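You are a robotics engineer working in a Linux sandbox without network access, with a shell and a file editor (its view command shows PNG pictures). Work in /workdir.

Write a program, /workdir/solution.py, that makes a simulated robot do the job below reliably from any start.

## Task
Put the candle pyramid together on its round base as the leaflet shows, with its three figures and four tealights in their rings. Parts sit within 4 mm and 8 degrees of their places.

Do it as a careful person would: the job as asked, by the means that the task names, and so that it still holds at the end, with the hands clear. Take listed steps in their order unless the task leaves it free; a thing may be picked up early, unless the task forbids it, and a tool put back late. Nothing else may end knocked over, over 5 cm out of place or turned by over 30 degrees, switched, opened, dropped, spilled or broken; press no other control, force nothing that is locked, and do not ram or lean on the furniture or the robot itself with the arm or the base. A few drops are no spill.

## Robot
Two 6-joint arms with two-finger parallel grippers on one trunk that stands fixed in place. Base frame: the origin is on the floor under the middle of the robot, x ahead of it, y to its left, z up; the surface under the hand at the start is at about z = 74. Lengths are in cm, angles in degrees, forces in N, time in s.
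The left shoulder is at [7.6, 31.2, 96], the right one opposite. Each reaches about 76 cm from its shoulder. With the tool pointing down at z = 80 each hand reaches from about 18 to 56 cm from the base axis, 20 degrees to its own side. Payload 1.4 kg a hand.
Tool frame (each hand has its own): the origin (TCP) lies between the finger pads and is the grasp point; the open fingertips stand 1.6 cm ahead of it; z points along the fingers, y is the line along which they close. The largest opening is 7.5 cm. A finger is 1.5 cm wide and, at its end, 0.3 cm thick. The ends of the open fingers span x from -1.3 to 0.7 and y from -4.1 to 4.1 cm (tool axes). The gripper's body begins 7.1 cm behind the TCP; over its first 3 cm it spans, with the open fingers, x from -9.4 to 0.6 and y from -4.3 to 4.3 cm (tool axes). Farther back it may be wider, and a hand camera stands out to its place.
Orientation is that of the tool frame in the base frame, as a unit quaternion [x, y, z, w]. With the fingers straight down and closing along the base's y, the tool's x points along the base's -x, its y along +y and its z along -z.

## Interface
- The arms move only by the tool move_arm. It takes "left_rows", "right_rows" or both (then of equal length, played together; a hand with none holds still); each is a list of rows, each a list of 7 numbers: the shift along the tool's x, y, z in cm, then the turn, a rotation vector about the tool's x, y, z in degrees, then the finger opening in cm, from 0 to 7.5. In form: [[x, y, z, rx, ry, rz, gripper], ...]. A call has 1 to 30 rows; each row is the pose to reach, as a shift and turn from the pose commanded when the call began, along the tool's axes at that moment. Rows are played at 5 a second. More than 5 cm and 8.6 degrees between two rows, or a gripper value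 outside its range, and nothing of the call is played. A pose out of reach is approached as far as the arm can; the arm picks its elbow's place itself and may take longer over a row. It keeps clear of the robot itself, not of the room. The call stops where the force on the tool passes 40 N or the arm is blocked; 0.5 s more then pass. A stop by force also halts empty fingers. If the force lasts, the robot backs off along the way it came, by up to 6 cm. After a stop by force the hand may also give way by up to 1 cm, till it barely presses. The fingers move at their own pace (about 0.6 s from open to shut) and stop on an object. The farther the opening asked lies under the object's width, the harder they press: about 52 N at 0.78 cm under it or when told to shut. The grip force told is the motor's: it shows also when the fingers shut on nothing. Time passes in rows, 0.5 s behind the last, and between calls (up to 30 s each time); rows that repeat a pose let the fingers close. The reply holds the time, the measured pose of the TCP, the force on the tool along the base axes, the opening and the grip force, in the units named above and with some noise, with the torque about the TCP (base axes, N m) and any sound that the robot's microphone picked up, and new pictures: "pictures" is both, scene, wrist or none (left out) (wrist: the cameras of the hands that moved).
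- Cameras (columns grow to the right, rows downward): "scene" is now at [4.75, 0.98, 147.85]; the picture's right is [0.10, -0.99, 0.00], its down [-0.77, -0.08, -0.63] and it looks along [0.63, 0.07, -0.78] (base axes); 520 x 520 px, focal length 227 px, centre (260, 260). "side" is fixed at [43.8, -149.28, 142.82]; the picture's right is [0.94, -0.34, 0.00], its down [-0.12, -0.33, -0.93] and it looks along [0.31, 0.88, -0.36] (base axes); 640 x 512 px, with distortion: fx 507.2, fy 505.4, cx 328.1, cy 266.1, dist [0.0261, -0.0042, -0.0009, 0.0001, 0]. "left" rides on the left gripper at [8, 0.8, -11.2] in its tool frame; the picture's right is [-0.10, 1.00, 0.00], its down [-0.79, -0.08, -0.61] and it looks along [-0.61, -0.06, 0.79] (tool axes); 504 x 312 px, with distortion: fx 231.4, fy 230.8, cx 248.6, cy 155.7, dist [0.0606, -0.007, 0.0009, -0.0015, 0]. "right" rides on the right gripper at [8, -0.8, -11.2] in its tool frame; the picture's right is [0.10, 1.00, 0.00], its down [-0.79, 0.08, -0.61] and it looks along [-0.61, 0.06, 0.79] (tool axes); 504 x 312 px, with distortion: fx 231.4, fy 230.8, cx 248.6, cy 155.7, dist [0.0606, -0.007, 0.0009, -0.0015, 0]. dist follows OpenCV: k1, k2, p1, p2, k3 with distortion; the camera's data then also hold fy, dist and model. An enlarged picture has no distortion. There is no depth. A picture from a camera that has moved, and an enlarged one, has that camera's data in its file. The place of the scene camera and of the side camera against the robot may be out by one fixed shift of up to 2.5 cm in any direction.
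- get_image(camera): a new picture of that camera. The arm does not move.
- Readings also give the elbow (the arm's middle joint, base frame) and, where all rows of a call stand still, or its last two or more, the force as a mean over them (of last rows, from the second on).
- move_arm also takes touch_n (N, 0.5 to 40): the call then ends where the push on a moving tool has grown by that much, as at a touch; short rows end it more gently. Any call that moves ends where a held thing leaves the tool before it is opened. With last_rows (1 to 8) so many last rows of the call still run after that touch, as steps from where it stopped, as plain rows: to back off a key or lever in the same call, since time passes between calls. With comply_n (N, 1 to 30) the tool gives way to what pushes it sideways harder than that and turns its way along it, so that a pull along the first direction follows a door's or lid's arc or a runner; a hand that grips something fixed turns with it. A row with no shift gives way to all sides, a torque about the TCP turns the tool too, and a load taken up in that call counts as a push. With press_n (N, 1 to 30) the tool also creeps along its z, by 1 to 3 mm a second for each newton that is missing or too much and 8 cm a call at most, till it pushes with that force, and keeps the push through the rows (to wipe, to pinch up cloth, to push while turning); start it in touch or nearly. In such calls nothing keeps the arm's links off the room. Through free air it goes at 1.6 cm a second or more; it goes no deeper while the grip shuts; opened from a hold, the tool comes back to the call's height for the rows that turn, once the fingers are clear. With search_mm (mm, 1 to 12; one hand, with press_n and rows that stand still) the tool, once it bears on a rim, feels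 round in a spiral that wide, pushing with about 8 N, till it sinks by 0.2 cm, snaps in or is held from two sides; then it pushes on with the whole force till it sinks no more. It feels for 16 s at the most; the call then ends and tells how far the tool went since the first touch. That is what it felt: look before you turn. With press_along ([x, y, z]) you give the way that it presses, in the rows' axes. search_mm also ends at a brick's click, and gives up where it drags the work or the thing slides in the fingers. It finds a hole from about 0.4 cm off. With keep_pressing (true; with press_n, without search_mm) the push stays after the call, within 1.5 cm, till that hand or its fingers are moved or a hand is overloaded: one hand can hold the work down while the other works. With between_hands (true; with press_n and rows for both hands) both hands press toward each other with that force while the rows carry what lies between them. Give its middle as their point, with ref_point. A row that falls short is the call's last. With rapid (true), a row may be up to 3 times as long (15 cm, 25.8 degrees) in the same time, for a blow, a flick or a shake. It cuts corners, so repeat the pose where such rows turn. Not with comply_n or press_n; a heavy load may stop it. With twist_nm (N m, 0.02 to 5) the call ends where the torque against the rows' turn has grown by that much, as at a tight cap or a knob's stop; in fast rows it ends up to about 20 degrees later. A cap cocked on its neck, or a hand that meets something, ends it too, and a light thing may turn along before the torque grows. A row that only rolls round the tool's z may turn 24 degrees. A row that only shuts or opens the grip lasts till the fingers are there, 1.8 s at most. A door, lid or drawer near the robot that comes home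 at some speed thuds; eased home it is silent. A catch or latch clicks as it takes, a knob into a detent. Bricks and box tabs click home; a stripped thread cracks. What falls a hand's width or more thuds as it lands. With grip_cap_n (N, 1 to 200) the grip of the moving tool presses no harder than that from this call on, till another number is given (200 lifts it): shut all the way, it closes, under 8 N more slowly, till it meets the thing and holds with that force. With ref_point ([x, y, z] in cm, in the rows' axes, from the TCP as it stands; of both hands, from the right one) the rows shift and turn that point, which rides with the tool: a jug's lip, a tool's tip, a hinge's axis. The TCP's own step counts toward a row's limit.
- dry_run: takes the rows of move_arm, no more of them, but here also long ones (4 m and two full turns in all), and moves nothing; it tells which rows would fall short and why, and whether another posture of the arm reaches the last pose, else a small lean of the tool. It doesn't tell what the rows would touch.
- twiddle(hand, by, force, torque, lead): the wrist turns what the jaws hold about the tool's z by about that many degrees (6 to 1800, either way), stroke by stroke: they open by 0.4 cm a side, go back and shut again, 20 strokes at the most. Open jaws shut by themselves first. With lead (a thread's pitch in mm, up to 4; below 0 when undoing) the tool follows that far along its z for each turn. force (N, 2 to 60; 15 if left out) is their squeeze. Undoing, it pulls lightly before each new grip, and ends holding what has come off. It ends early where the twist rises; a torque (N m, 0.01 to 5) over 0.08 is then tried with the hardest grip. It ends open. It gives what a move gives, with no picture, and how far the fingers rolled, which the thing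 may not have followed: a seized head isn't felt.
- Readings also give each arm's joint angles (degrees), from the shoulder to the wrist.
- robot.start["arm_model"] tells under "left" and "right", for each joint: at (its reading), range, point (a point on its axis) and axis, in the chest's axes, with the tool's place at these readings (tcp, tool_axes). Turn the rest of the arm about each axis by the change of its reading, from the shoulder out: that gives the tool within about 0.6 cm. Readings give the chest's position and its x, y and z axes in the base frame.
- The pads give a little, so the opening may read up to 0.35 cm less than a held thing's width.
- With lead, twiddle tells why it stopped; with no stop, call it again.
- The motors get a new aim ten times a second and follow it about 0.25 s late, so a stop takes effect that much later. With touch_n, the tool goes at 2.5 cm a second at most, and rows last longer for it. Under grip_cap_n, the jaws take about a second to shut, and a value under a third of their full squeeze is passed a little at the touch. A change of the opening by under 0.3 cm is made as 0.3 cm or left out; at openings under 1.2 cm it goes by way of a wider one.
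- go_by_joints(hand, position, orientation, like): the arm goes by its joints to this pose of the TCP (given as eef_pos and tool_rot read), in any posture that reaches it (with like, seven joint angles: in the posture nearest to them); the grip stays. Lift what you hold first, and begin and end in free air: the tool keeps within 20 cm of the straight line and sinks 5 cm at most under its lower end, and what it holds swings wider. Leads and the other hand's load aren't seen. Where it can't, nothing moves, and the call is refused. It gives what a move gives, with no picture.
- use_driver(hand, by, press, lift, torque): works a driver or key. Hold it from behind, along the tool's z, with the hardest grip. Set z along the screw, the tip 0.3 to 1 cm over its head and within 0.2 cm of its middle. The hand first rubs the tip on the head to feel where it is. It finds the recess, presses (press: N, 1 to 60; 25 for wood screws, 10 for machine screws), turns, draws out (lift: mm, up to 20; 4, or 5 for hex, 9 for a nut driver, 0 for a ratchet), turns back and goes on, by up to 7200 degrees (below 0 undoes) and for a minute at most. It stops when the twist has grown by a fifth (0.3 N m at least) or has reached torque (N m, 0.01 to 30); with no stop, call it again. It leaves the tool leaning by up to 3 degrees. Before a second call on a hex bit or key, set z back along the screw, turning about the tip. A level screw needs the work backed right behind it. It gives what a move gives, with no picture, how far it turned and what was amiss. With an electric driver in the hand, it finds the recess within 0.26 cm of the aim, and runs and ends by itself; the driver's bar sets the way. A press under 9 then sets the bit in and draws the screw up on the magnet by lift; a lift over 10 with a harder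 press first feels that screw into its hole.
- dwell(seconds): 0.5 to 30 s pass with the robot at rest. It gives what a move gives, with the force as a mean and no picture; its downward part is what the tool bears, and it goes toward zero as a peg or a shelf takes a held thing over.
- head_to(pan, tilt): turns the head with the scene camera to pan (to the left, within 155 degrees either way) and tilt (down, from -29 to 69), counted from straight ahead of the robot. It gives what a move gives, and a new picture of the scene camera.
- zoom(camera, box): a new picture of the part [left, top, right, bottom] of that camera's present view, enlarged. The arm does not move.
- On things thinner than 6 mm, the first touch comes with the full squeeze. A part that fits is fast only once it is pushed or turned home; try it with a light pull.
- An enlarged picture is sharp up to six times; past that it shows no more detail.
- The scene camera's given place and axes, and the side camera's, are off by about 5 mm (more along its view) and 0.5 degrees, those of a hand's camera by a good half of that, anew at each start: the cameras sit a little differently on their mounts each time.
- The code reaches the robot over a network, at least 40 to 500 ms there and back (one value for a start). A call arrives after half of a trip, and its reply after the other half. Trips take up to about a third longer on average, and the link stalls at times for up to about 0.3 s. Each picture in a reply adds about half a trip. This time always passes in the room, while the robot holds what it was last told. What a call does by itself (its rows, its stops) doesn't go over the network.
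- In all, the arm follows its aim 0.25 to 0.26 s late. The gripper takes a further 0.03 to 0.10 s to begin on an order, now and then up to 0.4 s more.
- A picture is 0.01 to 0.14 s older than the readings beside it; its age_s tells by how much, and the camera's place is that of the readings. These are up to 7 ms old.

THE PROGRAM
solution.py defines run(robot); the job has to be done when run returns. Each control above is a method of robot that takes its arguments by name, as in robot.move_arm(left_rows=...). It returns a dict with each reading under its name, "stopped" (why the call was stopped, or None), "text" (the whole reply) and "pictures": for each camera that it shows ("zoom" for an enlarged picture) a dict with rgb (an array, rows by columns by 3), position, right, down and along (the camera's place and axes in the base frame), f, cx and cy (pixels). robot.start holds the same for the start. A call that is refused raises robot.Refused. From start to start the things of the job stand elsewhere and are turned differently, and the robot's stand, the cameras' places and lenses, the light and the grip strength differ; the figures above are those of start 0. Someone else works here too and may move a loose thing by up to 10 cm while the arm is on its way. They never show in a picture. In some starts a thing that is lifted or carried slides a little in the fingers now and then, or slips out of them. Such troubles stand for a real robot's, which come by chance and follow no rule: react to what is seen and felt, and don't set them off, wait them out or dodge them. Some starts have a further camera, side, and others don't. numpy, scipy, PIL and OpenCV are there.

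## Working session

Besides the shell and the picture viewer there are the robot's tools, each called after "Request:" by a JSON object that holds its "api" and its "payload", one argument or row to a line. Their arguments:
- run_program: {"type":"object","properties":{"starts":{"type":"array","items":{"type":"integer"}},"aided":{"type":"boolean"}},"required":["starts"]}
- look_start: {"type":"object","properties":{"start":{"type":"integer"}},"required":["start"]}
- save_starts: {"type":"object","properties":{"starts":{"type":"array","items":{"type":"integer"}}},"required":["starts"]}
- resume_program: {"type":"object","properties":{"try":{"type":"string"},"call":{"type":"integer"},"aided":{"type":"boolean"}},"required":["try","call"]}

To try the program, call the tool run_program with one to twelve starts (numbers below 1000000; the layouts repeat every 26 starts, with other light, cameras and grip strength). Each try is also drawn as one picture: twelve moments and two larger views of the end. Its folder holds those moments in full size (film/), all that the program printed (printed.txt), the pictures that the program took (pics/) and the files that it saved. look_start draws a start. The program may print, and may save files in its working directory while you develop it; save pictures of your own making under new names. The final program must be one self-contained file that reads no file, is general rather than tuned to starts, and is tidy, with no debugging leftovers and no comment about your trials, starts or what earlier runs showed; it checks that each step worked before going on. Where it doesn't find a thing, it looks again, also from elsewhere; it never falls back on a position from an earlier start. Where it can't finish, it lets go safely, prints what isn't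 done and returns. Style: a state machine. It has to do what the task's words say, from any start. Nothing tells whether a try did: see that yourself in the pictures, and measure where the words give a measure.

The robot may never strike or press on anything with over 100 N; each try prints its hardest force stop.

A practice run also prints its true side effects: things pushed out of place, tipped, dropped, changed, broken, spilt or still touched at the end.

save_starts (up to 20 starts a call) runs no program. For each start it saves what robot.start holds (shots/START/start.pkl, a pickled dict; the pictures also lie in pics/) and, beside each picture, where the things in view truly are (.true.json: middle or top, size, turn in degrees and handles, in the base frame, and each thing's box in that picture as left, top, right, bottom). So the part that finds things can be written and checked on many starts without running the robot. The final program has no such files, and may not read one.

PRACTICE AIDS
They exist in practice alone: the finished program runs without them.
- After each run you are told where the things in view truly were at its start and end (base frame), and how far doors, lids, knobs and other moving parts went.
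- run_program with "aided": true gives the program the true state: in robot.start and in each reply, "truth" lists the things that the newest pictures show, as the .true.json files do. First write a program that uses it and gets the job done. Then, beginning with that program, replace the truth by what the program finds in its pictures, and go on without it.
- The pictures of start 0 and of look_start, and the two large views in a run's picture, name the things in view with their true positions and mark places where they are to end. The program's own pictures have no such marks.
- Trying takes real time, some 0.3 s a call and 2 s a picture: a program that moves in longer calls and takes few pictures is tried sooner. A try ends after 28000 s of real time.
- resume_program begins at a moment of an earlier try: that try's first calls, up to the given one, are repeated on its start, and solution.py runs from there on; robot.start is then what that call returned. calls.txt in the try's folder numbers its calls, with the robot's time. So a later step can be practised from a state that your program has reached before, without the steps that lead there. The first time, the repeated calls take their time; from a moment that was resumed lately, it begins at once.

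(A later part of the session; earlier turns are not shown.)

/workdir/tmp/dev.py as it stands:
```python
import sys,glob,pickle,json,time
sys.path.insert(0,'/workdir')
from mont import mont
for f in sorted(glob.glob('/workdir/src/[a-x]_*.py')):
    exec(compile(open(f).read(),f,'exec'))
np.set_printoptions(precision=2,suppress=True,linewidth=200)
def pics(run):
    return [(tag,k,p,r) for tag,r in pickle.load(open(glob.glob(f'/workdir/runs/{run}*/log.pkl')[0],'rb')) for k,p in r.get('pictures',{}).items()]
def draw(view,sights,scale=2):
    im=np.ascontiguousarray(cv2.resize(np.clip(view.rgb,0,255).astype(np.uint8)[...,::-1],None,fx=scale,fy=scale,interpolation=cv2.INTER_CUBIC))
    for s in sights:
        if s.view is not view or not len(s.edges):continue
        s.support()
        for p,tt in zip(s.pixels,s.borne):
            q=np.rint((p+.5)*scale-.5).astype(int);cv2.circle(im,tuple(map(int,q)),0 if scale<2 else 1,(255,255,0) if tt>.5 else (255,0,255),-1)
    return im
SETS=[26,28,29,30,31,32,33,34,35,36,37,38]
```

```bash
cd /workdir && grep -v "^ *$" runs/014_start38/printed.txt | cut -c1-170 | sed -n '1,152p'
```

```text
[0] 0s cpu 0 PREPARE 
[8] 8s cpu 1 SURVEY 
    base [54.69 -4.5  74.  ] spin(62,11,t0) turn(58,24,t0) pill(50,12,t0) pill(56,11,t0) cros(68,19,t0) fan (64,-30,t0) teal(44,-23,t0) teal(44,-31,t0) teal(51,-23,t0) te
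[12] 31s cpu 13 CHOOSE 
[12] 31s cpu 13 ORIENT 
    [14] look L 2.59/4.1 ba 84 br 90 br 80
    [16] look R 2.67/1.7 ba 64 br 84 br 89
[16] 52s cpu 14 CHOOSE 
[16] 54s cpu 15 APPROACH tealight at [ 44.47 -23.33  75.  ] tilt 0 left hold -53/38 
    [19] look L 1.45/1.4 ba 88 br 87 TEAL 0.92(0.11) te 87 te 92
[19] 65s cpu 16 GRASP 
    [21] settle x1 miss [-0.13 -0.02  0.22] lag [-0.11 -0.01  0.18 -0.12 -0.09  0.16]
    [22] look L 0.19/0.3 ba 59 br 86 TEAL 0.94(0.18) te 84 te 93
    [24] settle x2 miss [0.   0.04 0.1 ] lag [-0.16 -0.12  0.5  -0.23 -0.2   0.05]
[26] 77s cpu 16 CARRY gap 3.70 force 16
    [28] look L 0.37/0.2 BASE 0.86(0.09) br 93 br 80 sp 95 pi 92 cr 88 TEAL 0.86(0.60)
        part-seat [-0.11 -0.15  3.04] tilt [-0.4  1.6  0.5]
[29] 89s cpu 17 POST_WATCHER 
    [31] look R 0.58/0.6 ba 62 br 76 TEAL 0.71(0.09)
[31] 98s cpu 18 LINE_UP 
    [33] settle x2 miss [ 0.03 -0.01 -0.12] lag [-0.06 -0.03  0.34 -0.08 -0.07  0.16]
    [35] look L 0.19/0.1 R 0.07/0.0 BASE 0.74(0.03) br 75 TEAL 0.84(0.15)
        part-seat [0.06 0.11 0.96] tilt [ 1.1 -1.1 -0.9]
    [38] settle x3 miss [-0.   -0.05 -0.18] lag [-0.21 -0.15  0.12  0.06  0.09  0.21]
    [40] look L 0.06/0.0 R 0.04/0.0 BASE 0.74(0.03) br 79 TEAL 0.86(0.01)
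        part-seat [-0.03 -0.14  0.85] tilt [-0.1  0.2 -0.1]
    [44] settle x4 miss [-0.05  0.03 -0.06] lag [-0.16  0.   -0.03  0.16  0.27  0.22]
    [46] look L 0.04/0.0 R 0.03/0.0 BASE 0.73(0.01) br 81 TEAL 0.85(0.01)
        part-seat [-0.04  0.07  0.92] tilt [0.  0.  0.3]
[46] 126s cpu 19 LOWER 
    [47] wiggle at height 0.42 [ 0.12 -0.04  0.42]
       -> 0.42
[48] 135s cpu 19 BACK_OFF 
    [51] look L 0.12/0.1 R 0.03/0.0 BASE 0.72(0.03) br 83 TEAL 0.85(0.01)
        part-seat [-0.22  0.21  1.43] tilt [ 0.6  0.5 -0.3]
[51] 138s cpu 19 LINE_UP 
    [54] settle x3 miss [-0.04 -0.06 -0.03] lag [-0.19 -0.17  0.21  0.08  0.09  0.15]
    [56] look L 0.17/0.1 R 0.05/0.0 BASE 0.74(0.07) br 78 TEAL 0.86(0.02)
        part-seat [-0.05 -0.23  1.11] tilt [-0.1 -0.2 -0.2]
    [59] settle x3 miss [0.04 0.02 0.03] lag [-0.14 -0.23  0.3  -0.04 -0.13  0.1 ]
    [61] look L 0.01/0.1 R 0.02/0.0 BASE 0.74(0.04) br 79 TEAL 0.85(0.01)
        part-seat [0.04 0.05 1.02] tilt [-0.   0.   0.2]
[61] 157s cpu 20 LOWER 
    [62] wiggle at height 0.44 [0.11 0.01 0.44]
       -> 0.44
[63] 167s cpu 20 BACK_OFF 
    [66] look L 0.10/0.1 R 0.02/0.1 BASE 0.74(0.02) br 85 TEAL 0.87(0.04)
        part-seat [-0.49  0.36  1.15] tilt [ 0.2  0.2 -0.3]
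[66] 171s cpu 20 LINE_UP 
    [69] settle x3 miss [-0.01  0.05 -0.13] lag [-0.07 -0.11  0.29 -0.08 -0.13  0.27]
    [71] look L 0.10/0.1 R 0.03/0.1 BASE 0.73(0.03) br 80 TEAL 0.87(0.03)
        part-seat [0.02 0.07 0.97] tilt [-0.1 -0.  -0. ]
[71] 181s cpu 21 LOWER 
    [72] wiggle at height 0.40 [ 0.02 -0.15  0.4 ]
       -> 0.45
[73] 191s cpu 21 BACK_OFF 
    [76] look L 0.10/0.1 R 0.01/0.0 BASE 0.74(0.01) br 83 TEAL 0.87(0.05)
        part-seat [-0.49  0.33  1.2 ] tilt [ 0.3  0.  -0.3]
[76] 195s cpu 21 LINE_UP 
    [79] settle x3 miss [-0.03 -0.   -0.04] lag [-0.09 -0.09  0.11  0.04  0.13  0.23]
    [81] look L 0.13/0.1 R 0.01/0.0 BASE 0.72(0.01) br 77 TEAL 0.85(0.03)
        part-seat [-0.03 -0.02  1.1 ] tilt [0.  0.2 0.2]
[81] 206s cpu 21 LOWER 
    [82] wiggle at height 0.49 [ 0.1  -0.05  0.49]
       -> 0.49
[83] 215s cpu 21 BACK_OFF 
    [86] look L 0.14/0.1 R 0.06/0.0 BASE 0.71(0.06) br 86 TEAL 0.87(0.02)
        part-seat [-0.29  0.17  1.66] tilt [ 0.2  0.5 -0.3]
[86] 220s cpu 22 LINE_UP 
    [91] settle x5 miss [-0.01 -0.   -0.02] lag [-0.11 -0.04  0.07  0.1   0.13  0.3 ]
    [93] look L 0.11/0.1 R 0.04/0.0 BASE 0.73(0.07) br 78 TEAL 0.86(0.02)
        part-seat [-0.11 -0.15  0.95] tilt [-0.  -0.2 -0.1]
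    [94] settle x1 miss [-0.04 -0.01 -0.02] lag [-0.14 -0.05  0.05  0.01  0.07  0.23]
    [96] look L 0.08/0.0 R 0.03/0.0 BASE 0.72(0.04) br 77 TEAL 0.85(0.01)
        part-seat [-0.07 -0.09  1.06] tilt [-0.1 -0.  -0.1]
[96] 240s cpu 22 LOWER 
    [97] wiggle at height 0.50 [ 0.03 -0.14  0.5 ]
       -> 0.52
[98] 250s cpu 22 BACK_OFF 
    [101] look L 0.08/0.2 R 0.05/0.0 BASE 0.69(0.08) br 83 TEAL 0.81(0.13)
        part-seat [-0.41  0.22  1.17] tilt [ 0.7  0.7 -0.5]
[101] 254s cpu 23 LINE_UP 
    [106] settle x5 miss [-0.06  0.    0.09] lag [-0.06 -0.14  0.28 -0.04 -0.09  0.2 ]
    [108] look L 0.10/0.1 R 0.04/0.0 BASE 0.72(0.03) br 81 TEAL 0.87(0.10)
        part-seat [-0.08  0.01  1.04] tilt [ 0.2  0.8 -0. ]
[108] 269s cpu 23 LOWER 
    [109] wiggle at height 0.46 [ 0.16 -0.04  0.46]
       -> 0.45
[110] 279s cpu 23 BACK_OFF 
Trouble: the tealight does not go in as it is held.
[111] 280s cpu 23 PUT_ASIDE 
    [114] look L 0.30/0.6 ba 76 br 74 TEAL 0.91(0.05)
[117] 297s cpu 24 CHOOSE 
[117] 299s cpu 26 APPROACH tealight at [38.05 -3.85 74.  ] tilt 0 left hold -45/30 
    [119] look L 0.11/0.1 ba 78 br 74 TEAL 0.88(0.51)
[119] 303s cpu 26 GRASP 
    [121] settle x1 miss [ 0.13 -0.05  0.01] lag [ 0.05 -0.17  0.3  -0.23 -0.15  0.18]
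    [122] look L 0.03/0.2 ba 75 br 75 TEAL 0.86(0.22)
    [123] settle x1 miss [ 0.01  0.08 -0.02] lag [ 0.07 -0.11  0.28 -0.13 -0.05  0.14]
[125] 312s cpu 26 CARRY gap 3.66 force 14
    [127] look L 0.27/0.2 BASE 0.89(0.10) br 94 br 73 sp 94 pi 84 cr 94 TEAL 0.87(0.34)
        part-seat [-0.42  0.07  3.98] tilt [ 0.3  0.7 -1.1]
[128] 319s cpu 27 POST_WATCHER 
    [130] look R 0.13/0.2 ba 64 br 76 TEAL 0.64(0.09)
[130] 327s cpu 28 LINE_UP 
    [134] settle x4 miss [ 0.   -0.    0.06] lag [-0.1  -0.06  0.09  0.09 -0.02  0.29]
    [136] look L 0.09/0.1 R 0.05/0.1 BASE 0.72(0.01) br 80 TEAL 0.86(0.11)
        part-seat [0.02 0.08 1.15] tilt [-0.5 -0.5  0.3]
[136] 336s cpu 28 LOWER 
    [137] wiggle at height 0.46 [ 0.08 -0.03  0.46]
       -> 0.09
    [140] look L 0.04/0.1 R 0.02/0.0 BASE 0.70(0.04) br 86 TEAL 0.81(0.02)
        part-seat [0.06 0.   0.09] tilt [ 0.1  0.5 -0.1]
[140] 346s cpu 28 RELEASE 
    [144] look L 0.08/0.0 R 0.02/0.1 BASE 0.71(0.01) br 85 TEAL 0.85(0.01)
        part-seat [ 0.06 -0.    0.08] tilt [-0.1  0.7 -0.2]
[144] 351s cpu 29 CHOOSE 
[144] 352s cpu 30 APPROACH tealight at [ 51.45 -23.41  75.  ] tilt 0 right hold 15/30 
    [148] look R 0.13/0.6 ba 67 br 70 br 89 fa 85 TEAL 0.89(0.11)
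[148] 364s cpu 30 GRASP 
    [151] settle x2 miss [-0.11 -0.07 -0.05] lag [-0.06  0.06  0.22  0.21 -0.17  0.42]
    [152] look R 0.12/0.1 ba 68 br 67 br 91 fa 84 te 95 TEAL 0.89(0.18)
    [154] settle x2 miss [-0.08  0.01  0.06] lag [-0.    0.01  0.28  0.13 -0.28  0.18]
[156] 375s cpu 31 CARRY gap 3.66 force 15
    [158] look R 0.24/0.3 BASE 0.72(0.06) br 82 br 91 pi 92 fa 72 te 52 TEAL 0.92(0.17)
        part-seat [-0.04 -0.21  3.41] tilt [-0.7  1.5 -0.4]
[159] 382s cpu 31 POST_WATCHER 
    [161] look L 0.46/0.2 ba 81 br 78 sp 77 pi 83 pi 86 te 92 TEAL 0.81(0.15)
[161] 393s cpu 32 LINE_UP 
    [165] settle x4 miss [-0.05  0.01 -0.11] lag [-0.09 -0.15  0.21  0.06  0.15  0.15]
    [167] look L 0.05/0.2 R 0.14/0.1 BASE 0.90(0.09) br 76 TEAL 0.92(0.19)
        part-seat [-0.07  0.16  0.97] tilt [-1.2  0.9  0.2]
    [169] settle x2 miss [-0.02  0.02 -0.14] lag [-0.14 -0.04 -0.01 -0.01  0.28  0.25]
    [171] look L 0.03/0.0 R 0.05/0.1 BASE 0.89(0.02) br 78 TEAL 0.91(0.01)
        part-seat [-0.06  0.07  0.83] tilt [-0.   0.1  0.3]
[171] 410s cpu 33 LOWER 
    [172] wiggle at height 0.54 [0.15 0.08 0.54]
       -> 0.46
[173] 419s cpu 33 BACK_OFF 
    [176] look L 0.05/0.1 R 0.12/0.1 BASE 0.90(0.05) br 74 TEAL 0.90(0.02)
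        part-seat [-0.33 -0.11  1.5 ] tilt [-0.5  0.6 -0.3]
[176] 422s cpu 33 LINE_UP 
    [178] settle x2 miss [0.03 0.04 0.11] lag [-0.09  0.1   0.31  0.24 -0.25  0.31]
    [180] look L 0.02/0.0 R 0.07/0.0 BASE 0.90(0.03) br 76 TEAL 0.91(0.03)
        part-seat [ 0.05 -0.02  1.18] tilt [0.3 0.  0.1]
[180] 428s cpu 33 LOWER 
    [183] look L 0.03/0.0 R 0.07/0.1 BASE 0.94(0.02) br 74 TEAL 0.91(0.02)
        part-seat [ 0.05 -0.01  0.11] tilt [ 0.2  0.3 -0. ]
[183] 433s cpu 34 RELEASE 
    [187] look L 0.03/0.0 R 0.11/0.1 BASE 0.93(0.03) br 78 TEAL 0.95(0.03)
        part-seat [ 0.06 -0.01  0.11] tilt [ 0.3  0.4 -0. ]
[187] 438s cpu 34 CHOOSE 
```

```bash
cd /workdir && for s in 26 37 28; do echo == $s; grep -v "^ *$" runs/014_start$s/printed.txt | cut -c1-150 | grep -n "APPROACH\|Trouble\|BACK_OFF\|wiggle\|STOPPED" | awk '!/no free way/ || c++<2' | head -60; done
```

```text
== 26
9:[16] 60s cpu 22 APPROACH tealight at [ 43.32 -12.3   75.  ] tilt 0 left hold -45/30 
31:    [55] wiggle at height 0.52 [ 0.07 -0.08  0.52]
39:[62] 166s cpu 28 APPROACH tealight at [ 53.97 -12.03  75.  ] tilt 0 right hold 22/38 
61:[89] 224s cpu 33 APPROACH tealight at [ 44.26 -21.53  75.  ] tilt 0 right hold 15/30 
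86:[120] 288s cpu 37 APPROACH tealight at [ 46.47 -33.74  74.  ] tilt 0 right hold 0/20 
108:[146] 335s cpu 41 APPROACH spindle at [60.37 22.84 75.11] tilt 0 left hold -8/35 
127:    [173] wiggle at height 0.42 [ 0.04 -0.11  0.42]
135:[180] 408s cpu 45 APPROACH turntable at [56.13 35.06 75.  ] tilt 0 left hold -8/45 
163:[219] 489s cpu 52 APPROACH fir at [43.72 27.63 75.  ] tilt 0 right hold 60/56 
188:[257] 570s cpu 58 APPROACH fir at [35.93 38.05 74.  ] tilt 0 left hold 75/50 
219:[306] 680s cpu 66 APPROACH snowman at [43.74 33.13 75.  ] tilt 0 left hold 8/39 
247:[351] 763s cpu 76 APPROACH pillar at [48.28 22.75 75.1 ] tilt 0 left hold -8/25 
254:Trouble: there is no free way for the left arm.
258:Trouble: there is no free way for the left arm.
== 37
9:[16] 60s cpu 16 APPROACH tealight at [ 47.27 -32.49  75.  ] tilt 0 right hold -7/38 
31:[42] 119s cpu 22 APPROACH tealight at [ 42.87 -25.6   75.  ] tilt 0 right hold -0/30 
50:    [69] wiggle at height 0.51 [0.12 0.07 0.51]
58:[76] 194s cpu 27 APPROACH tealight at [ 42.86 -18.4   75.  ] tilt 0 right hold 15/20 
83:[112] 275s cpu 32 APPROACH tealight at [ 49.82 -18.39  75.  ] tilt 0 right hold 8/20 
105:[137] 324s cpu 36 APPROACH spindle at [59.45 18.07 75.11] tilt 0 left hold -10/35 
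124:    [164] wiggle at height 0.86 [ 0.07 -0.05  0.86]
132:[171] 395s cpu 40 APPROACH turntable at [51.45 26.39 75.  ] tilt 0 left hold -37/45 
157:[207] 478s cpu 46 APPROACH fir at [43.03 23.71 75.  ] tilt 0 right hold 45/45 
182:[243] 559s cpu 52 APPROACH fir at [40.37 42.01 74.  ] tilt 0 left hold 60/50 
207:[278] 641s cpu 58 APPROACH snowman at [43.27 29.19 75.  ] tilt 0 left hold 0/39 
232:[314] 714s cpu 66 APPROACH pillar at [47.29 18.51 75.11] tilt 0 left hold -18/35 
239:Trouble: there is no free way for the left arm.
243:Trouble: there is no free way for the left arm.
== 28
9:[16] 57s cpu 16 APPROACH tealight at [40.98 -6.06 75.  ] tilt 0 left hold -45/20 
31:[45] 124s cpu 22 APPROACH tealight at [ 41.   -13.29  75.  ] tilt 0 left hold -53/30 
56:[78] 199s cpu 27 APPROACH tealight at [47.9  -6.04 75.  ] tilt 0 left hold -38/30 
78:[107] 269s cpu 32 APPROACH tealight at [ 36.96 -20.69  74.76] tilt 24 left hold -22/50 
81:[110] 283s cpu 33 APPROACH tealight at [ 37.02 -20.75  74.68] tilt 17 left hold -46/42 
106:[145] 346s cpu 36 APPROACH spindle at [57.67 28.96 75.11] tilt 0 left hold 0/35 
131:[176] 410s cpu 41 APPROACH turntable at [53.46 41.39 75.  ] tilt 0 left hold -7/45 
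156:[211] 491s cpu 47 APPROACH fir at [45.35 43.02 75.  ] tilt 0 left hold 15/50 
232:    [284] wiggle at height 1.99 [0.02 0.1  1.99]
235:[285] 604s cpu 52 BACK_OFF 
297:    [345] wiggle at height 1.36 [0.32 0.01 1.36]
300:[346] 677s cpu 54 BACK_OFF 
364:    [406] wiggle at height 0.94 [0.06 0.08 0.94]
367:[407] 741s cpu 56 BACK_OFF 
434:    [467] wiggle at height 0.69 [-0.38  0.34  0.69]
437:[468] 808s cpu 58 BACK_OFF 
504:    [528] wiggle at height 0.70 [-0.65  0.45  0.7 ]
507:[529] 871s cpu 60 BACK_OFF 
574:    [589] wiggle at height 0.73 [-1.2   0.37  0.72]
577:[590] 927s cpu 61 BACK_OFF 
579:Trouble: the fir does not go in as it is held.
582:Trouble: there is no free way for the left arm.
586:Trouble: the base and its two boards are not all in view.
594:Trouble: there is no free way for the left arm.
597:   STOPPED clock: 772.6
606:Trouble: the left arm was stopped: stopped in row 4 (left hand): the force on the tool passed its limit at 40 N (the readings are from after the stop)
610:Trouble: the base and its two boards are not all in view.
613:   STOPPED clock: 787.5
623:Trouble: the left arm was stopped: stopped in row 4 (left hand): the force on the tool passed its limit at 40 N (the readings are from after the stop)
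642:Trouble: the base and its two boards are not all in view.
647:Trouble: the base and its two boards are not all in view.
669:   STOPPED clock: 905.9
678:Trouble: the left arm was stopped: stopped in row 7 (left hand): the force on the tool passed its limit at 44 N (the readings are from after the stop)
```

```bash
cd /workdir && grep -v "^ *$" runs/014_start28/printed.txt | cut -c1-200 | sed -n '156,236p' | awk '!/TEXT/ || c++<6'; cat tmp/m.py
```

```text
[211] 491s cpu 47 APPROACH fir at [45.35 43.02 75.  ] tilt 0 left hold 15/50 
    [214] look L 0.06/0.6 br 92 pi 93 sn 86 fi 88 FIR 0.81(0.09)
[214] 502s cpu 49 GRASP 
    [217] settle x2 miss [-0.15 -0.05 -0.16] lag [-0.09 -0.03  0.06 -0.2   0.18  0.35]
    [218] look L 0.06/0.1 br 86 pi 94 sn 80 fi 66 FIR 0.59(0.03)
    [219] settle x1 miss [-0.08 -0.01  0.03] lag [-0.15 -0.04  0.09 -0.2   0.33  0.45]
[221] 512s cpu 49 CARRY gap 1.93 force 32
    [223] look L 0.16/0.7 br 79 sp 91 te 89 FIR 0.53(0.12)
        part-seat [ 0.06 -0.09 12.55] tilt [-0.9  0.3 -1.4]
[224] 521s cpu 49 POST_WATCHER 
   TEXT right hand out of reach, approached as far as the arm can: row 23 (row 23: the arm would meet the other arm; short by 3.1 cm and 2.0 degrees)
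   TEXT right hand out of reach, approached as far as the arm can: row 1 (row 1: the arm would meet the other arm; short by 1.9 cm and 0.0 degrees)
    [227] look R 0.04/0.1 br 83
[227] 535s cpu 51 LINE_UP 
   TEXT left hand out of reach, approached as far as the arm can: row 1 (row 1: the arm would meet the other arm; short by 0.3 cm and 1.0 degrees)
   TEXT left hand out of reach, approached as far as the arm can: row 1 (row 1: the arm would meet the other arm; short by 0.3 cm and 1.0 degrees)
   TEXT left hand out of reach, approached as far as the arm can: row 1 (row 1: the arm would meet the other arm; short by 0.9 cm and 1.0 degrees)
   TEXT left hand out of reach, approached as far as the arm can: row 1 (row 1: the arm would meet the other arm; short by 1.1 cm and 1.0 degrees)
    [239] settle x12 miss [-0.03  0.05  1.21] lag [-0.38  0.28  1.2  -0.21  0.24 -2.98]
    [241] look L 0.09/0.1 R 0.00/0.0 br 59 sp 91 TURN 0.94(0.03) te 90 te 92 FIR 0.62(0.02)
        part-seat [0.08 0.1  2.1 ] tilt [ 1.1 -1.  -0.3]
    [253] settle x12 miss [0.04 0.1  1.18] lag [-0.35  0.74  1.2   2.98 -2.98 -2.98]
    [255] look L 0.02/0.1 R 0.00/0.0 br 57 sp 91 TURN 0.94(0.01) te 88 te 92 FIR 0.64(0.03)
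        part-seat [0.05 0.09 2.06] tilt [ 1.  -0.9 -0.3]
    [267] settle x12 miss [0.04 0.1  1.16] lag [-0.42  1.17  1.2   2.98 -2.98 -2.98]
    [269] look L 0.01/0.0 R 0.00/0.0 br 55 sp 90 TURN 0.94(0.00) te 87 te 93 FIR 0.64(0.02)
        part-seat [0.05 0.12 2.02] tilt [ 1.3 -1.1 -0.3]
    [281] settle x12 miss [0.03 0.12 1.13] lag [-0.55  1.2   1.2   2.98 -2.98 -2.98]
    [283] look L 0.01/0.0 R 0.00/0.0 br 56 sp 87 TURN 0.93(0.01) te 86 te 93 FIR 0.62(0.01)
        part-seat [0.02 0.1  2.  ] tilt [ 1.1 -1.  -0.3]
[283] 600s cpu 52 LOWER 
    [284] wiggle at height 1.99 [0.02 0.1  1.99]
       -> 1.30
[285] 604s cpu 52 BACK_OFF 
exec(open('/workdir/tmp/dev.py').read())
class _R: start=pickle.load(open('/workdir/shots/3/start.pkl','rb'));Refused=KeyError
def thaw(f):
    d=pickle.load(open(f,'rb'));rig=Rig(_R);w=rig.world;w.known=True;w.head.frame=d['head']
    B=w.grounds+w.parts+[a.tool for a in rig.arms]
    for t,(l,p,db,fo,se) in zip(B,d['things']):
        t.local,t.parent,t.doubt=l,None if p is None else B[p],db
        if isinstance(t,Part):t.found,t.seat=fo,None if se is None else w.seats[se]
    for a,s in zip(rig.arms,d['arms']):
        for k in('error','covariance','read','aim','gap','opening','lag','width'):setattr(a,k,s[k])
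        a.tool.local,a.camera.local,a.load=s['tool'],s['camera'],None if s['load'] is None else B[s['load']]
        for fi,side in zip(a.things,(-1,1)):fi.local=pose((0,side*a.gap/2,0))
    V=[]
    for v in d['views']:
        q=View.__new__(View);q.camera=rig.arms[v['arm']].camera;q.rgb=cv2.imdecode(v['rgb'],1).astype(np.float32)
        q.focal,q.centre,q.dist,q.maps=v['focal'],v['centre'],v['dist'],{};q.size=np.array(q.rgb.shape[1::-1]);V.append(q)
    return rig,V
if __name__=='__main__':
    import faulthandler;faulthandler.dump_traceback_later(10,exit=True)
    for f in sys.argv[1:]:
        rig,V=thaw(f);t0=time.time();print({getattr(t,'kind',None) and t.kind.name:round(v,2) for t,v in rig.measure(V).items()},time.time()-t0)
```

View /workdir/runs/014_start28/film.png

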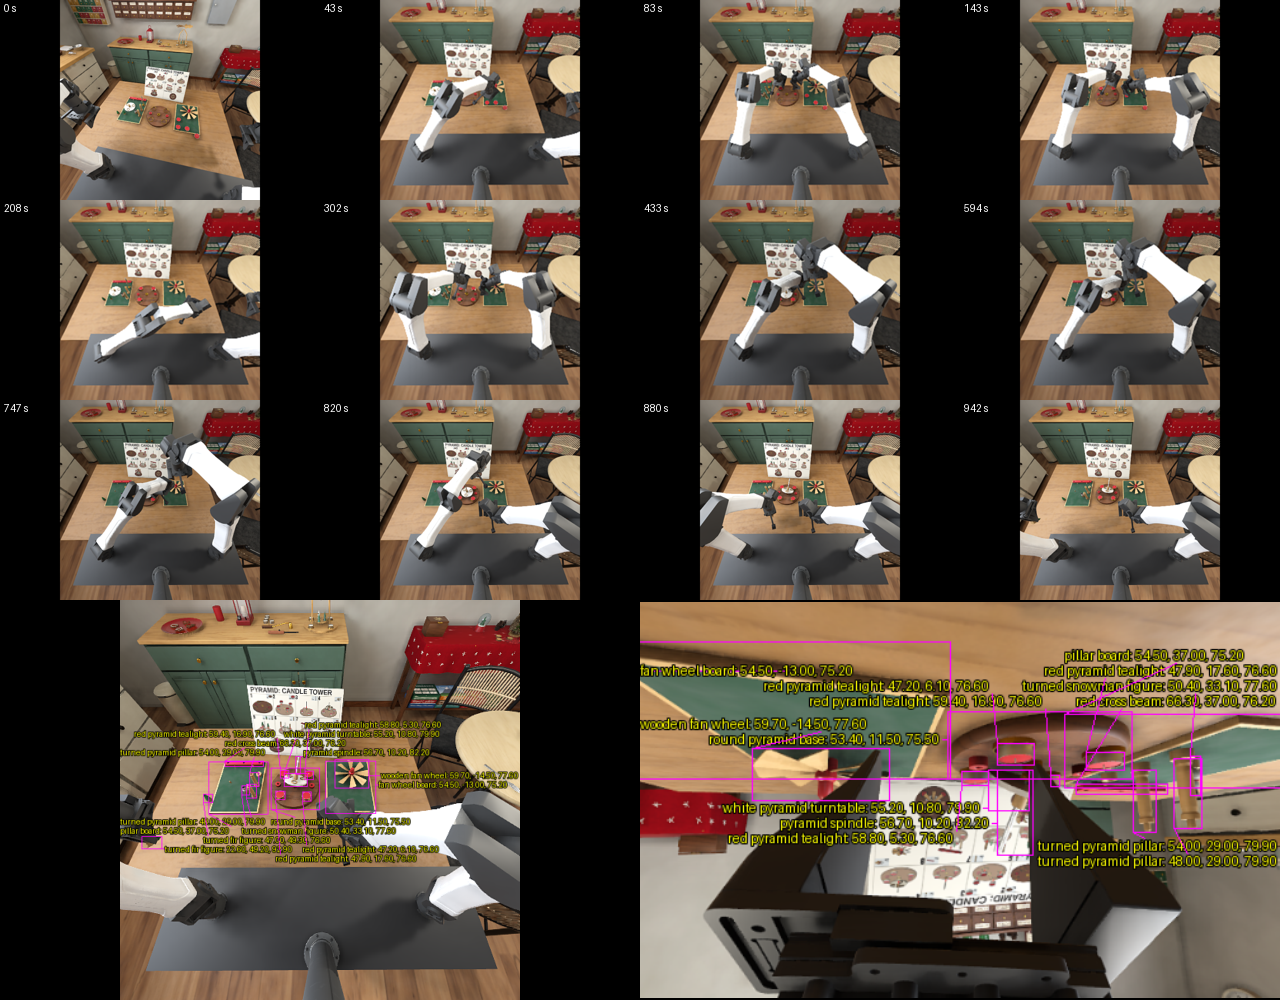

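```bash
cd /workdir && cat tmp/ft.py && cat src/g_kin.py src/h_arm.py && export OMP_NUM_THREADS=1 && timeout 100 python tmp/ft.py runs/014_start38 | head -50
```

```text
__name__='x'
exec(open('/workdir/tmp/m.py').read())
for run in sys.argv[1:]:
    last=None
    for f in sorted(glob.glob(f'/workdir/runs/{run}/m*.pkl')):
        rig,V=thaw(f)
        for a in rig.arms:
            if a.load and len(V)==2 and V[0].focal[0]>300:
                P=apply(inv(a.load.local),GRIPPER+a.gap*SPREADS);tips=[P[(SPREADS[:,1]*s>0)][:,2].min() for s in(-1,1)]
                key=(a.load,);t=(a.load.kind.name[:4],a.side[0],*np.round(tips,1))
                if t!=last:print(f[-8:-4],a.load.kind.name[:4],a.side[0],np.round(tips,2),end='; ')
                last=t
    print()


# ---------------------------------------------------------------- an arm's joints

SHOULDER_OUT, UPPER_ARM, FOREARM, ELBOW_SET, WRIST_LINK = 2.0, 26.4, 25.22, np.radians(13.76), 7.39
WRIST_IN_TOOL = np.array([-4.41, 0.0, -16.64])
JOINT_LOW = np.radians([-140, -88, 14, -88, -88, -118])
JOINT_HIGH = np.radians([140, 118, 175, 88, 88, 118])


def joints_for(shoulder, tools):
    """Joint angles for tool poses (any leading axes); a pose beyond reach gives a straight elbow."""
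    x, z = tools[..., :3, 0], tools[..., :3, 2]
    wrist = tools[..., :3, 3] + tools[..., :3, :3] @ WRIST_IN_TOOL - shoulder
    swivel = np.arctan2(wrist[..., 1], wrist[..., 0])
    cos, sin = np.cos(swivel), np.sin(swivel)
    dip = np.arctan2(-z[..., 2], z[..., 0] * cos + z[..., 1] * sin)
    out = np.hypot(wrist[..., 0], wrist[..., 1]) - SHOULDER_OUT - WRIST_LINK * np.cos(dip)
    rise = wrist[..., 2] + WRIST_LINK * np.sin(dip)
    bend = np.arccos(np.clip((out ** 2 + rise ** 2 - UPPER_ARM ** 2 - FOREARM ** 2) / (2 * UPPER_ARM * FOREARM), -1, 1))
    lift = np.arctan2(out, rise) - np.arctan2(FOREARM * np.sin(bend), UPPER_ARM + FOREARM * np.cos(bend))
    under = -np.stack([cos * np.sin(dip), sin * np.sin(dip), np.cos(dip)], -1)
    roll = np.arctan2(np.sum(x * np.cross(z, under), -1), np.sum(x * under, -1))
    return np.stack([swivel, lift, bend + ELBOW_SET, dip + np.pi / 2 - lift - bend - ELBOW_SET,
                     np.arcsin(np.clip(z[..., 1] * cos - z[..., 0] * sin, -1, 1)), roll], -1)


def joint_room(joints):
    """Degrees left to the nearest joint limit; a nearly straight elbow counts as a limit."""
    room = np.degrees(np.minimum(joints - JOINT_LOW, JOINT_HIGH - joints))
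    room[..., 2] = (room[..., 2] - 12) / 2
    return room.min(-1)


def chain(shoulder, joints):
    """Each joint's place and axis, and the tool's pose."""
    frame, places, axes = pose(shoulder), [], []
    for before, axis, turn in (((0, 0, 0), 2, joints[0]), ((SHOULDER_OUT, 0, 0), 1, joints[1] - np.pi / 2),
                               ((UPPER_ARM, 0, 0), 1, joints[2] - ELBOW_SET), ((FOREARM, 0, 0), 1, joints[3] + ELBOW_SET),
                               ((WRIST_LINK, 0, 0), 2, joints[4]), ((0, 0, 0), 0, joints[5])):
        frame = frame @ pose(before, rot(np.eye(3)[axis] * turn))
        places.append(frame[:3, 3])
        axes.append(frame[:3, axis])
    return np.array(places), np.array(axes), frame @ pose(turn=pitch(90)) @ pose(-WRIST_IN_TOOL)


# ---------------------------------------------------------------- an arm with its gripper and camera

def finger_shape(side):
    levels = [(1.58, 0.58, -0.66, 0.26), (-0.8, 0.51, -2.42, 0.75), (-3.8, 0.6, -5.3, 1.9), (-5.5, 0.6, -9.6, 2.55),
              (-7.1, 0.6, -9.6, 2.55)]
    rims = [[(x, side * y, z) for x in (back, front) for y in (0.01, thick)] for z, back, front, thick in levels]
    shape = Shape(0.06).hull(rims[0] + rims[1], DARK, drawn=lambda a, b: max(a[2], b[2]) > 0)
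    for near, far in zip(rims[1:], rims[2:]):
        shape.hull(near + far, drawn=lambda a, b: False)
    return shape


def palm_shape():
    shape = Shape(1.0).turned([(0, -21.5), (7.8, -21.5), (7.8, -14), (2.85, -14), (2.85, -9), (0, -9)], at=(-4.4, 0))
    for low, high in (((-9.5, -4.3, -10), (0.6, 4.3, -6.9)), ((-2, -1.2, -12.8), (8, 1.2, -11.8))):
        shape.hull(block(low, high))
    return shape


def cloud(shape):
    """Points all over a shape's surface, closer together toward the fingertips."""
    grid = np.mgrid[-10:11:1.0, -4:4.1:1.0, -10:2:1.0].reshape(3, -1).T
    points = np.vstack([shape.skin, grid[np.abs(shape.distance(grid) + 0.2) < 0.5]])
    cells = np.where(points[:, 2:] > -1, 0.1, np.where(points[:, 2:] > -7.5, 1.0, 2.0))
    return points[np.unique(np.c_[np.rint(points / cells), cells], axis=0, return_index=True)[1]]


FINGERS, PALM = [finger_shape(side) for side in (-1, 1)], palm_shape()
LENS = block((7.7, -1.9, -13.2), (9.9, 1.9, -11.0))
CLOUDS = [cloud(FINGERS[0]), cloud(FINGERS[1]), np.vstack([cloud(PALM), LENS, LENS * (1, 0, 1)])]
GRIPPER = np.vstack(CLOUDS)
SPREADS = np.concatenate([np.tile((0, side / 2, 0), (len(points), 1)) for side, points in zip((-1, 1, 0), CLOUDS)])

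# What sets the true tool apart from the read one: the joints' zeros, a twist of the tool,
# the place and heading of the world's frame, and a rest that changes along the way.
DEGREE = np.radians(1)
WAYWARD = np.r_[[0.15] * 3, [0.4 * DEGREE] * 3] ** 2
ERRORS = np.r_[np.radians([0.5, 0.5, 0.7, 1.2, 1.5, 1.5]), [0.3] * 3, [1.5 * DEGREE] * 3, 1.5, 1.5, 0.4, 0.5 * DEGREE] ** 2
MOST_LAG = np.r_[[1.2] * 3, [3 * DEGREE] * 3]


class Arm:
    def __init__(self, side, reply):
        self.side, self.sign = side, 1 if side == "left" else -1
        self.shoulder = np.array(reply["chest position"]) + (6, 30 * self.sign, 0)
        self.error, self.covariance = np.zeros(22), np.diag(np.r_[ERRORS, WAYWARD])
        self.tool = Body(np.eye(4))
        self.camera = Body(np.eye(4), self.tool)
        self.things = [Thing(shape, parent=self.tool) for shape in (*FINGERS, PALM)]
        self.read = self.aim = self.reading(reply)
        self.opening, self.lag = reply[side + "_finger_gap"], np.zeros(6)
        self.lens = self.load = None
        self.width = 0.0
        self.note(reply)

    def reading(self, reply):
        return pose(reply[self.side + "_eef_pos"], Rotation.from_quat(reply[self.side + "_tool_rot"]).as_matrix())

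    def note(self, reply):
        """Takes in new readings; what was learnt on the spot fades with the way from it."""
        read = self.reading(reply)
        way = offset(self.read, read)
        keep = np.r_[np.ones(16), np.full(6, np.exp(-norm(way[:3]) / 40 - norm(way[3:]) / 1.2))]
        self.error *= keep
        self.covariance = self.covariance * np.outer(keep, keep) + np.diag(np.r_[np.zeros(16), WAYWARD] * (1 - keep ** 2))
        self.read, self.gap, self.force = read, reply[self.side + "_finger_gap"], reply[self.side + "_grasp_force"]
        self.tool.local = self.truth(read)
        for finger, side in zip(self.things, (-1, 1)):
            finger.local = pose((0, side * self.gap / 2, 0))

    def motions(self, read):
        """How the tool moves with each joint."""
        places, axes, _ = chain(self.shoulder, joints_for(self.shoulder, read))
        return np.vstack([np.cross(axes, read[:3, 3] - places).T, axes.T])

    def basis(self, read):
        turn, swivel = read[:3, :3], np.r_[np.cross(UP, read[:3, 3] - (50, 0, 0)), UP]
        return np.column_stack([self.motions(read), block_diag(turn, turn), np.eye(6)[:, :3], swivel, np.eye(6)])

    def truth(self, read):
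        return moved(read, self.basis(read) @ self.error)

    def reading_for(self, tool):
        read = moved(tool, offset(self.tool.frame, self.read))
        for _ in range(3):
            read = moved(read, offset(self.truth(read), tool))
        return read

    def doubt(self):
        self.covariance[16:, 16:] += np.diag(0.05 * WAYWARD)
        basis = self.basis(self.read)
        return basis @ self.covariance @ basis.T

    def learn(self, left):
        """Takes in where a picture has put the tool, and the doubt that it left."""
        basis = self.basis(self.read)
        doubt = basis @ self.covariance @ basis.T
        gain = self.covariance @ basis.T @ np.linalg.inv(doubt)
        self.error += gain @ (offset(self.read, self.tool.frame) - basis @ self.error)
        self.covariance -= gain @ (doubt - left) @ gain.T

    def joints(self, tools):
        plain = tools @ inv(moved(np.eye(4), self.error[6:12]))
        return joints_for(self.shoulder + self.error[12:15], plain) - self.error[:6]

    def tools(self, joints):
        plain = np.array([chain(self.shoulder + self.error[12:15], q + self.error[:6])[2] for q in joints])
        return plain @ moved(np.eye(4), self.error[6:12])
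```

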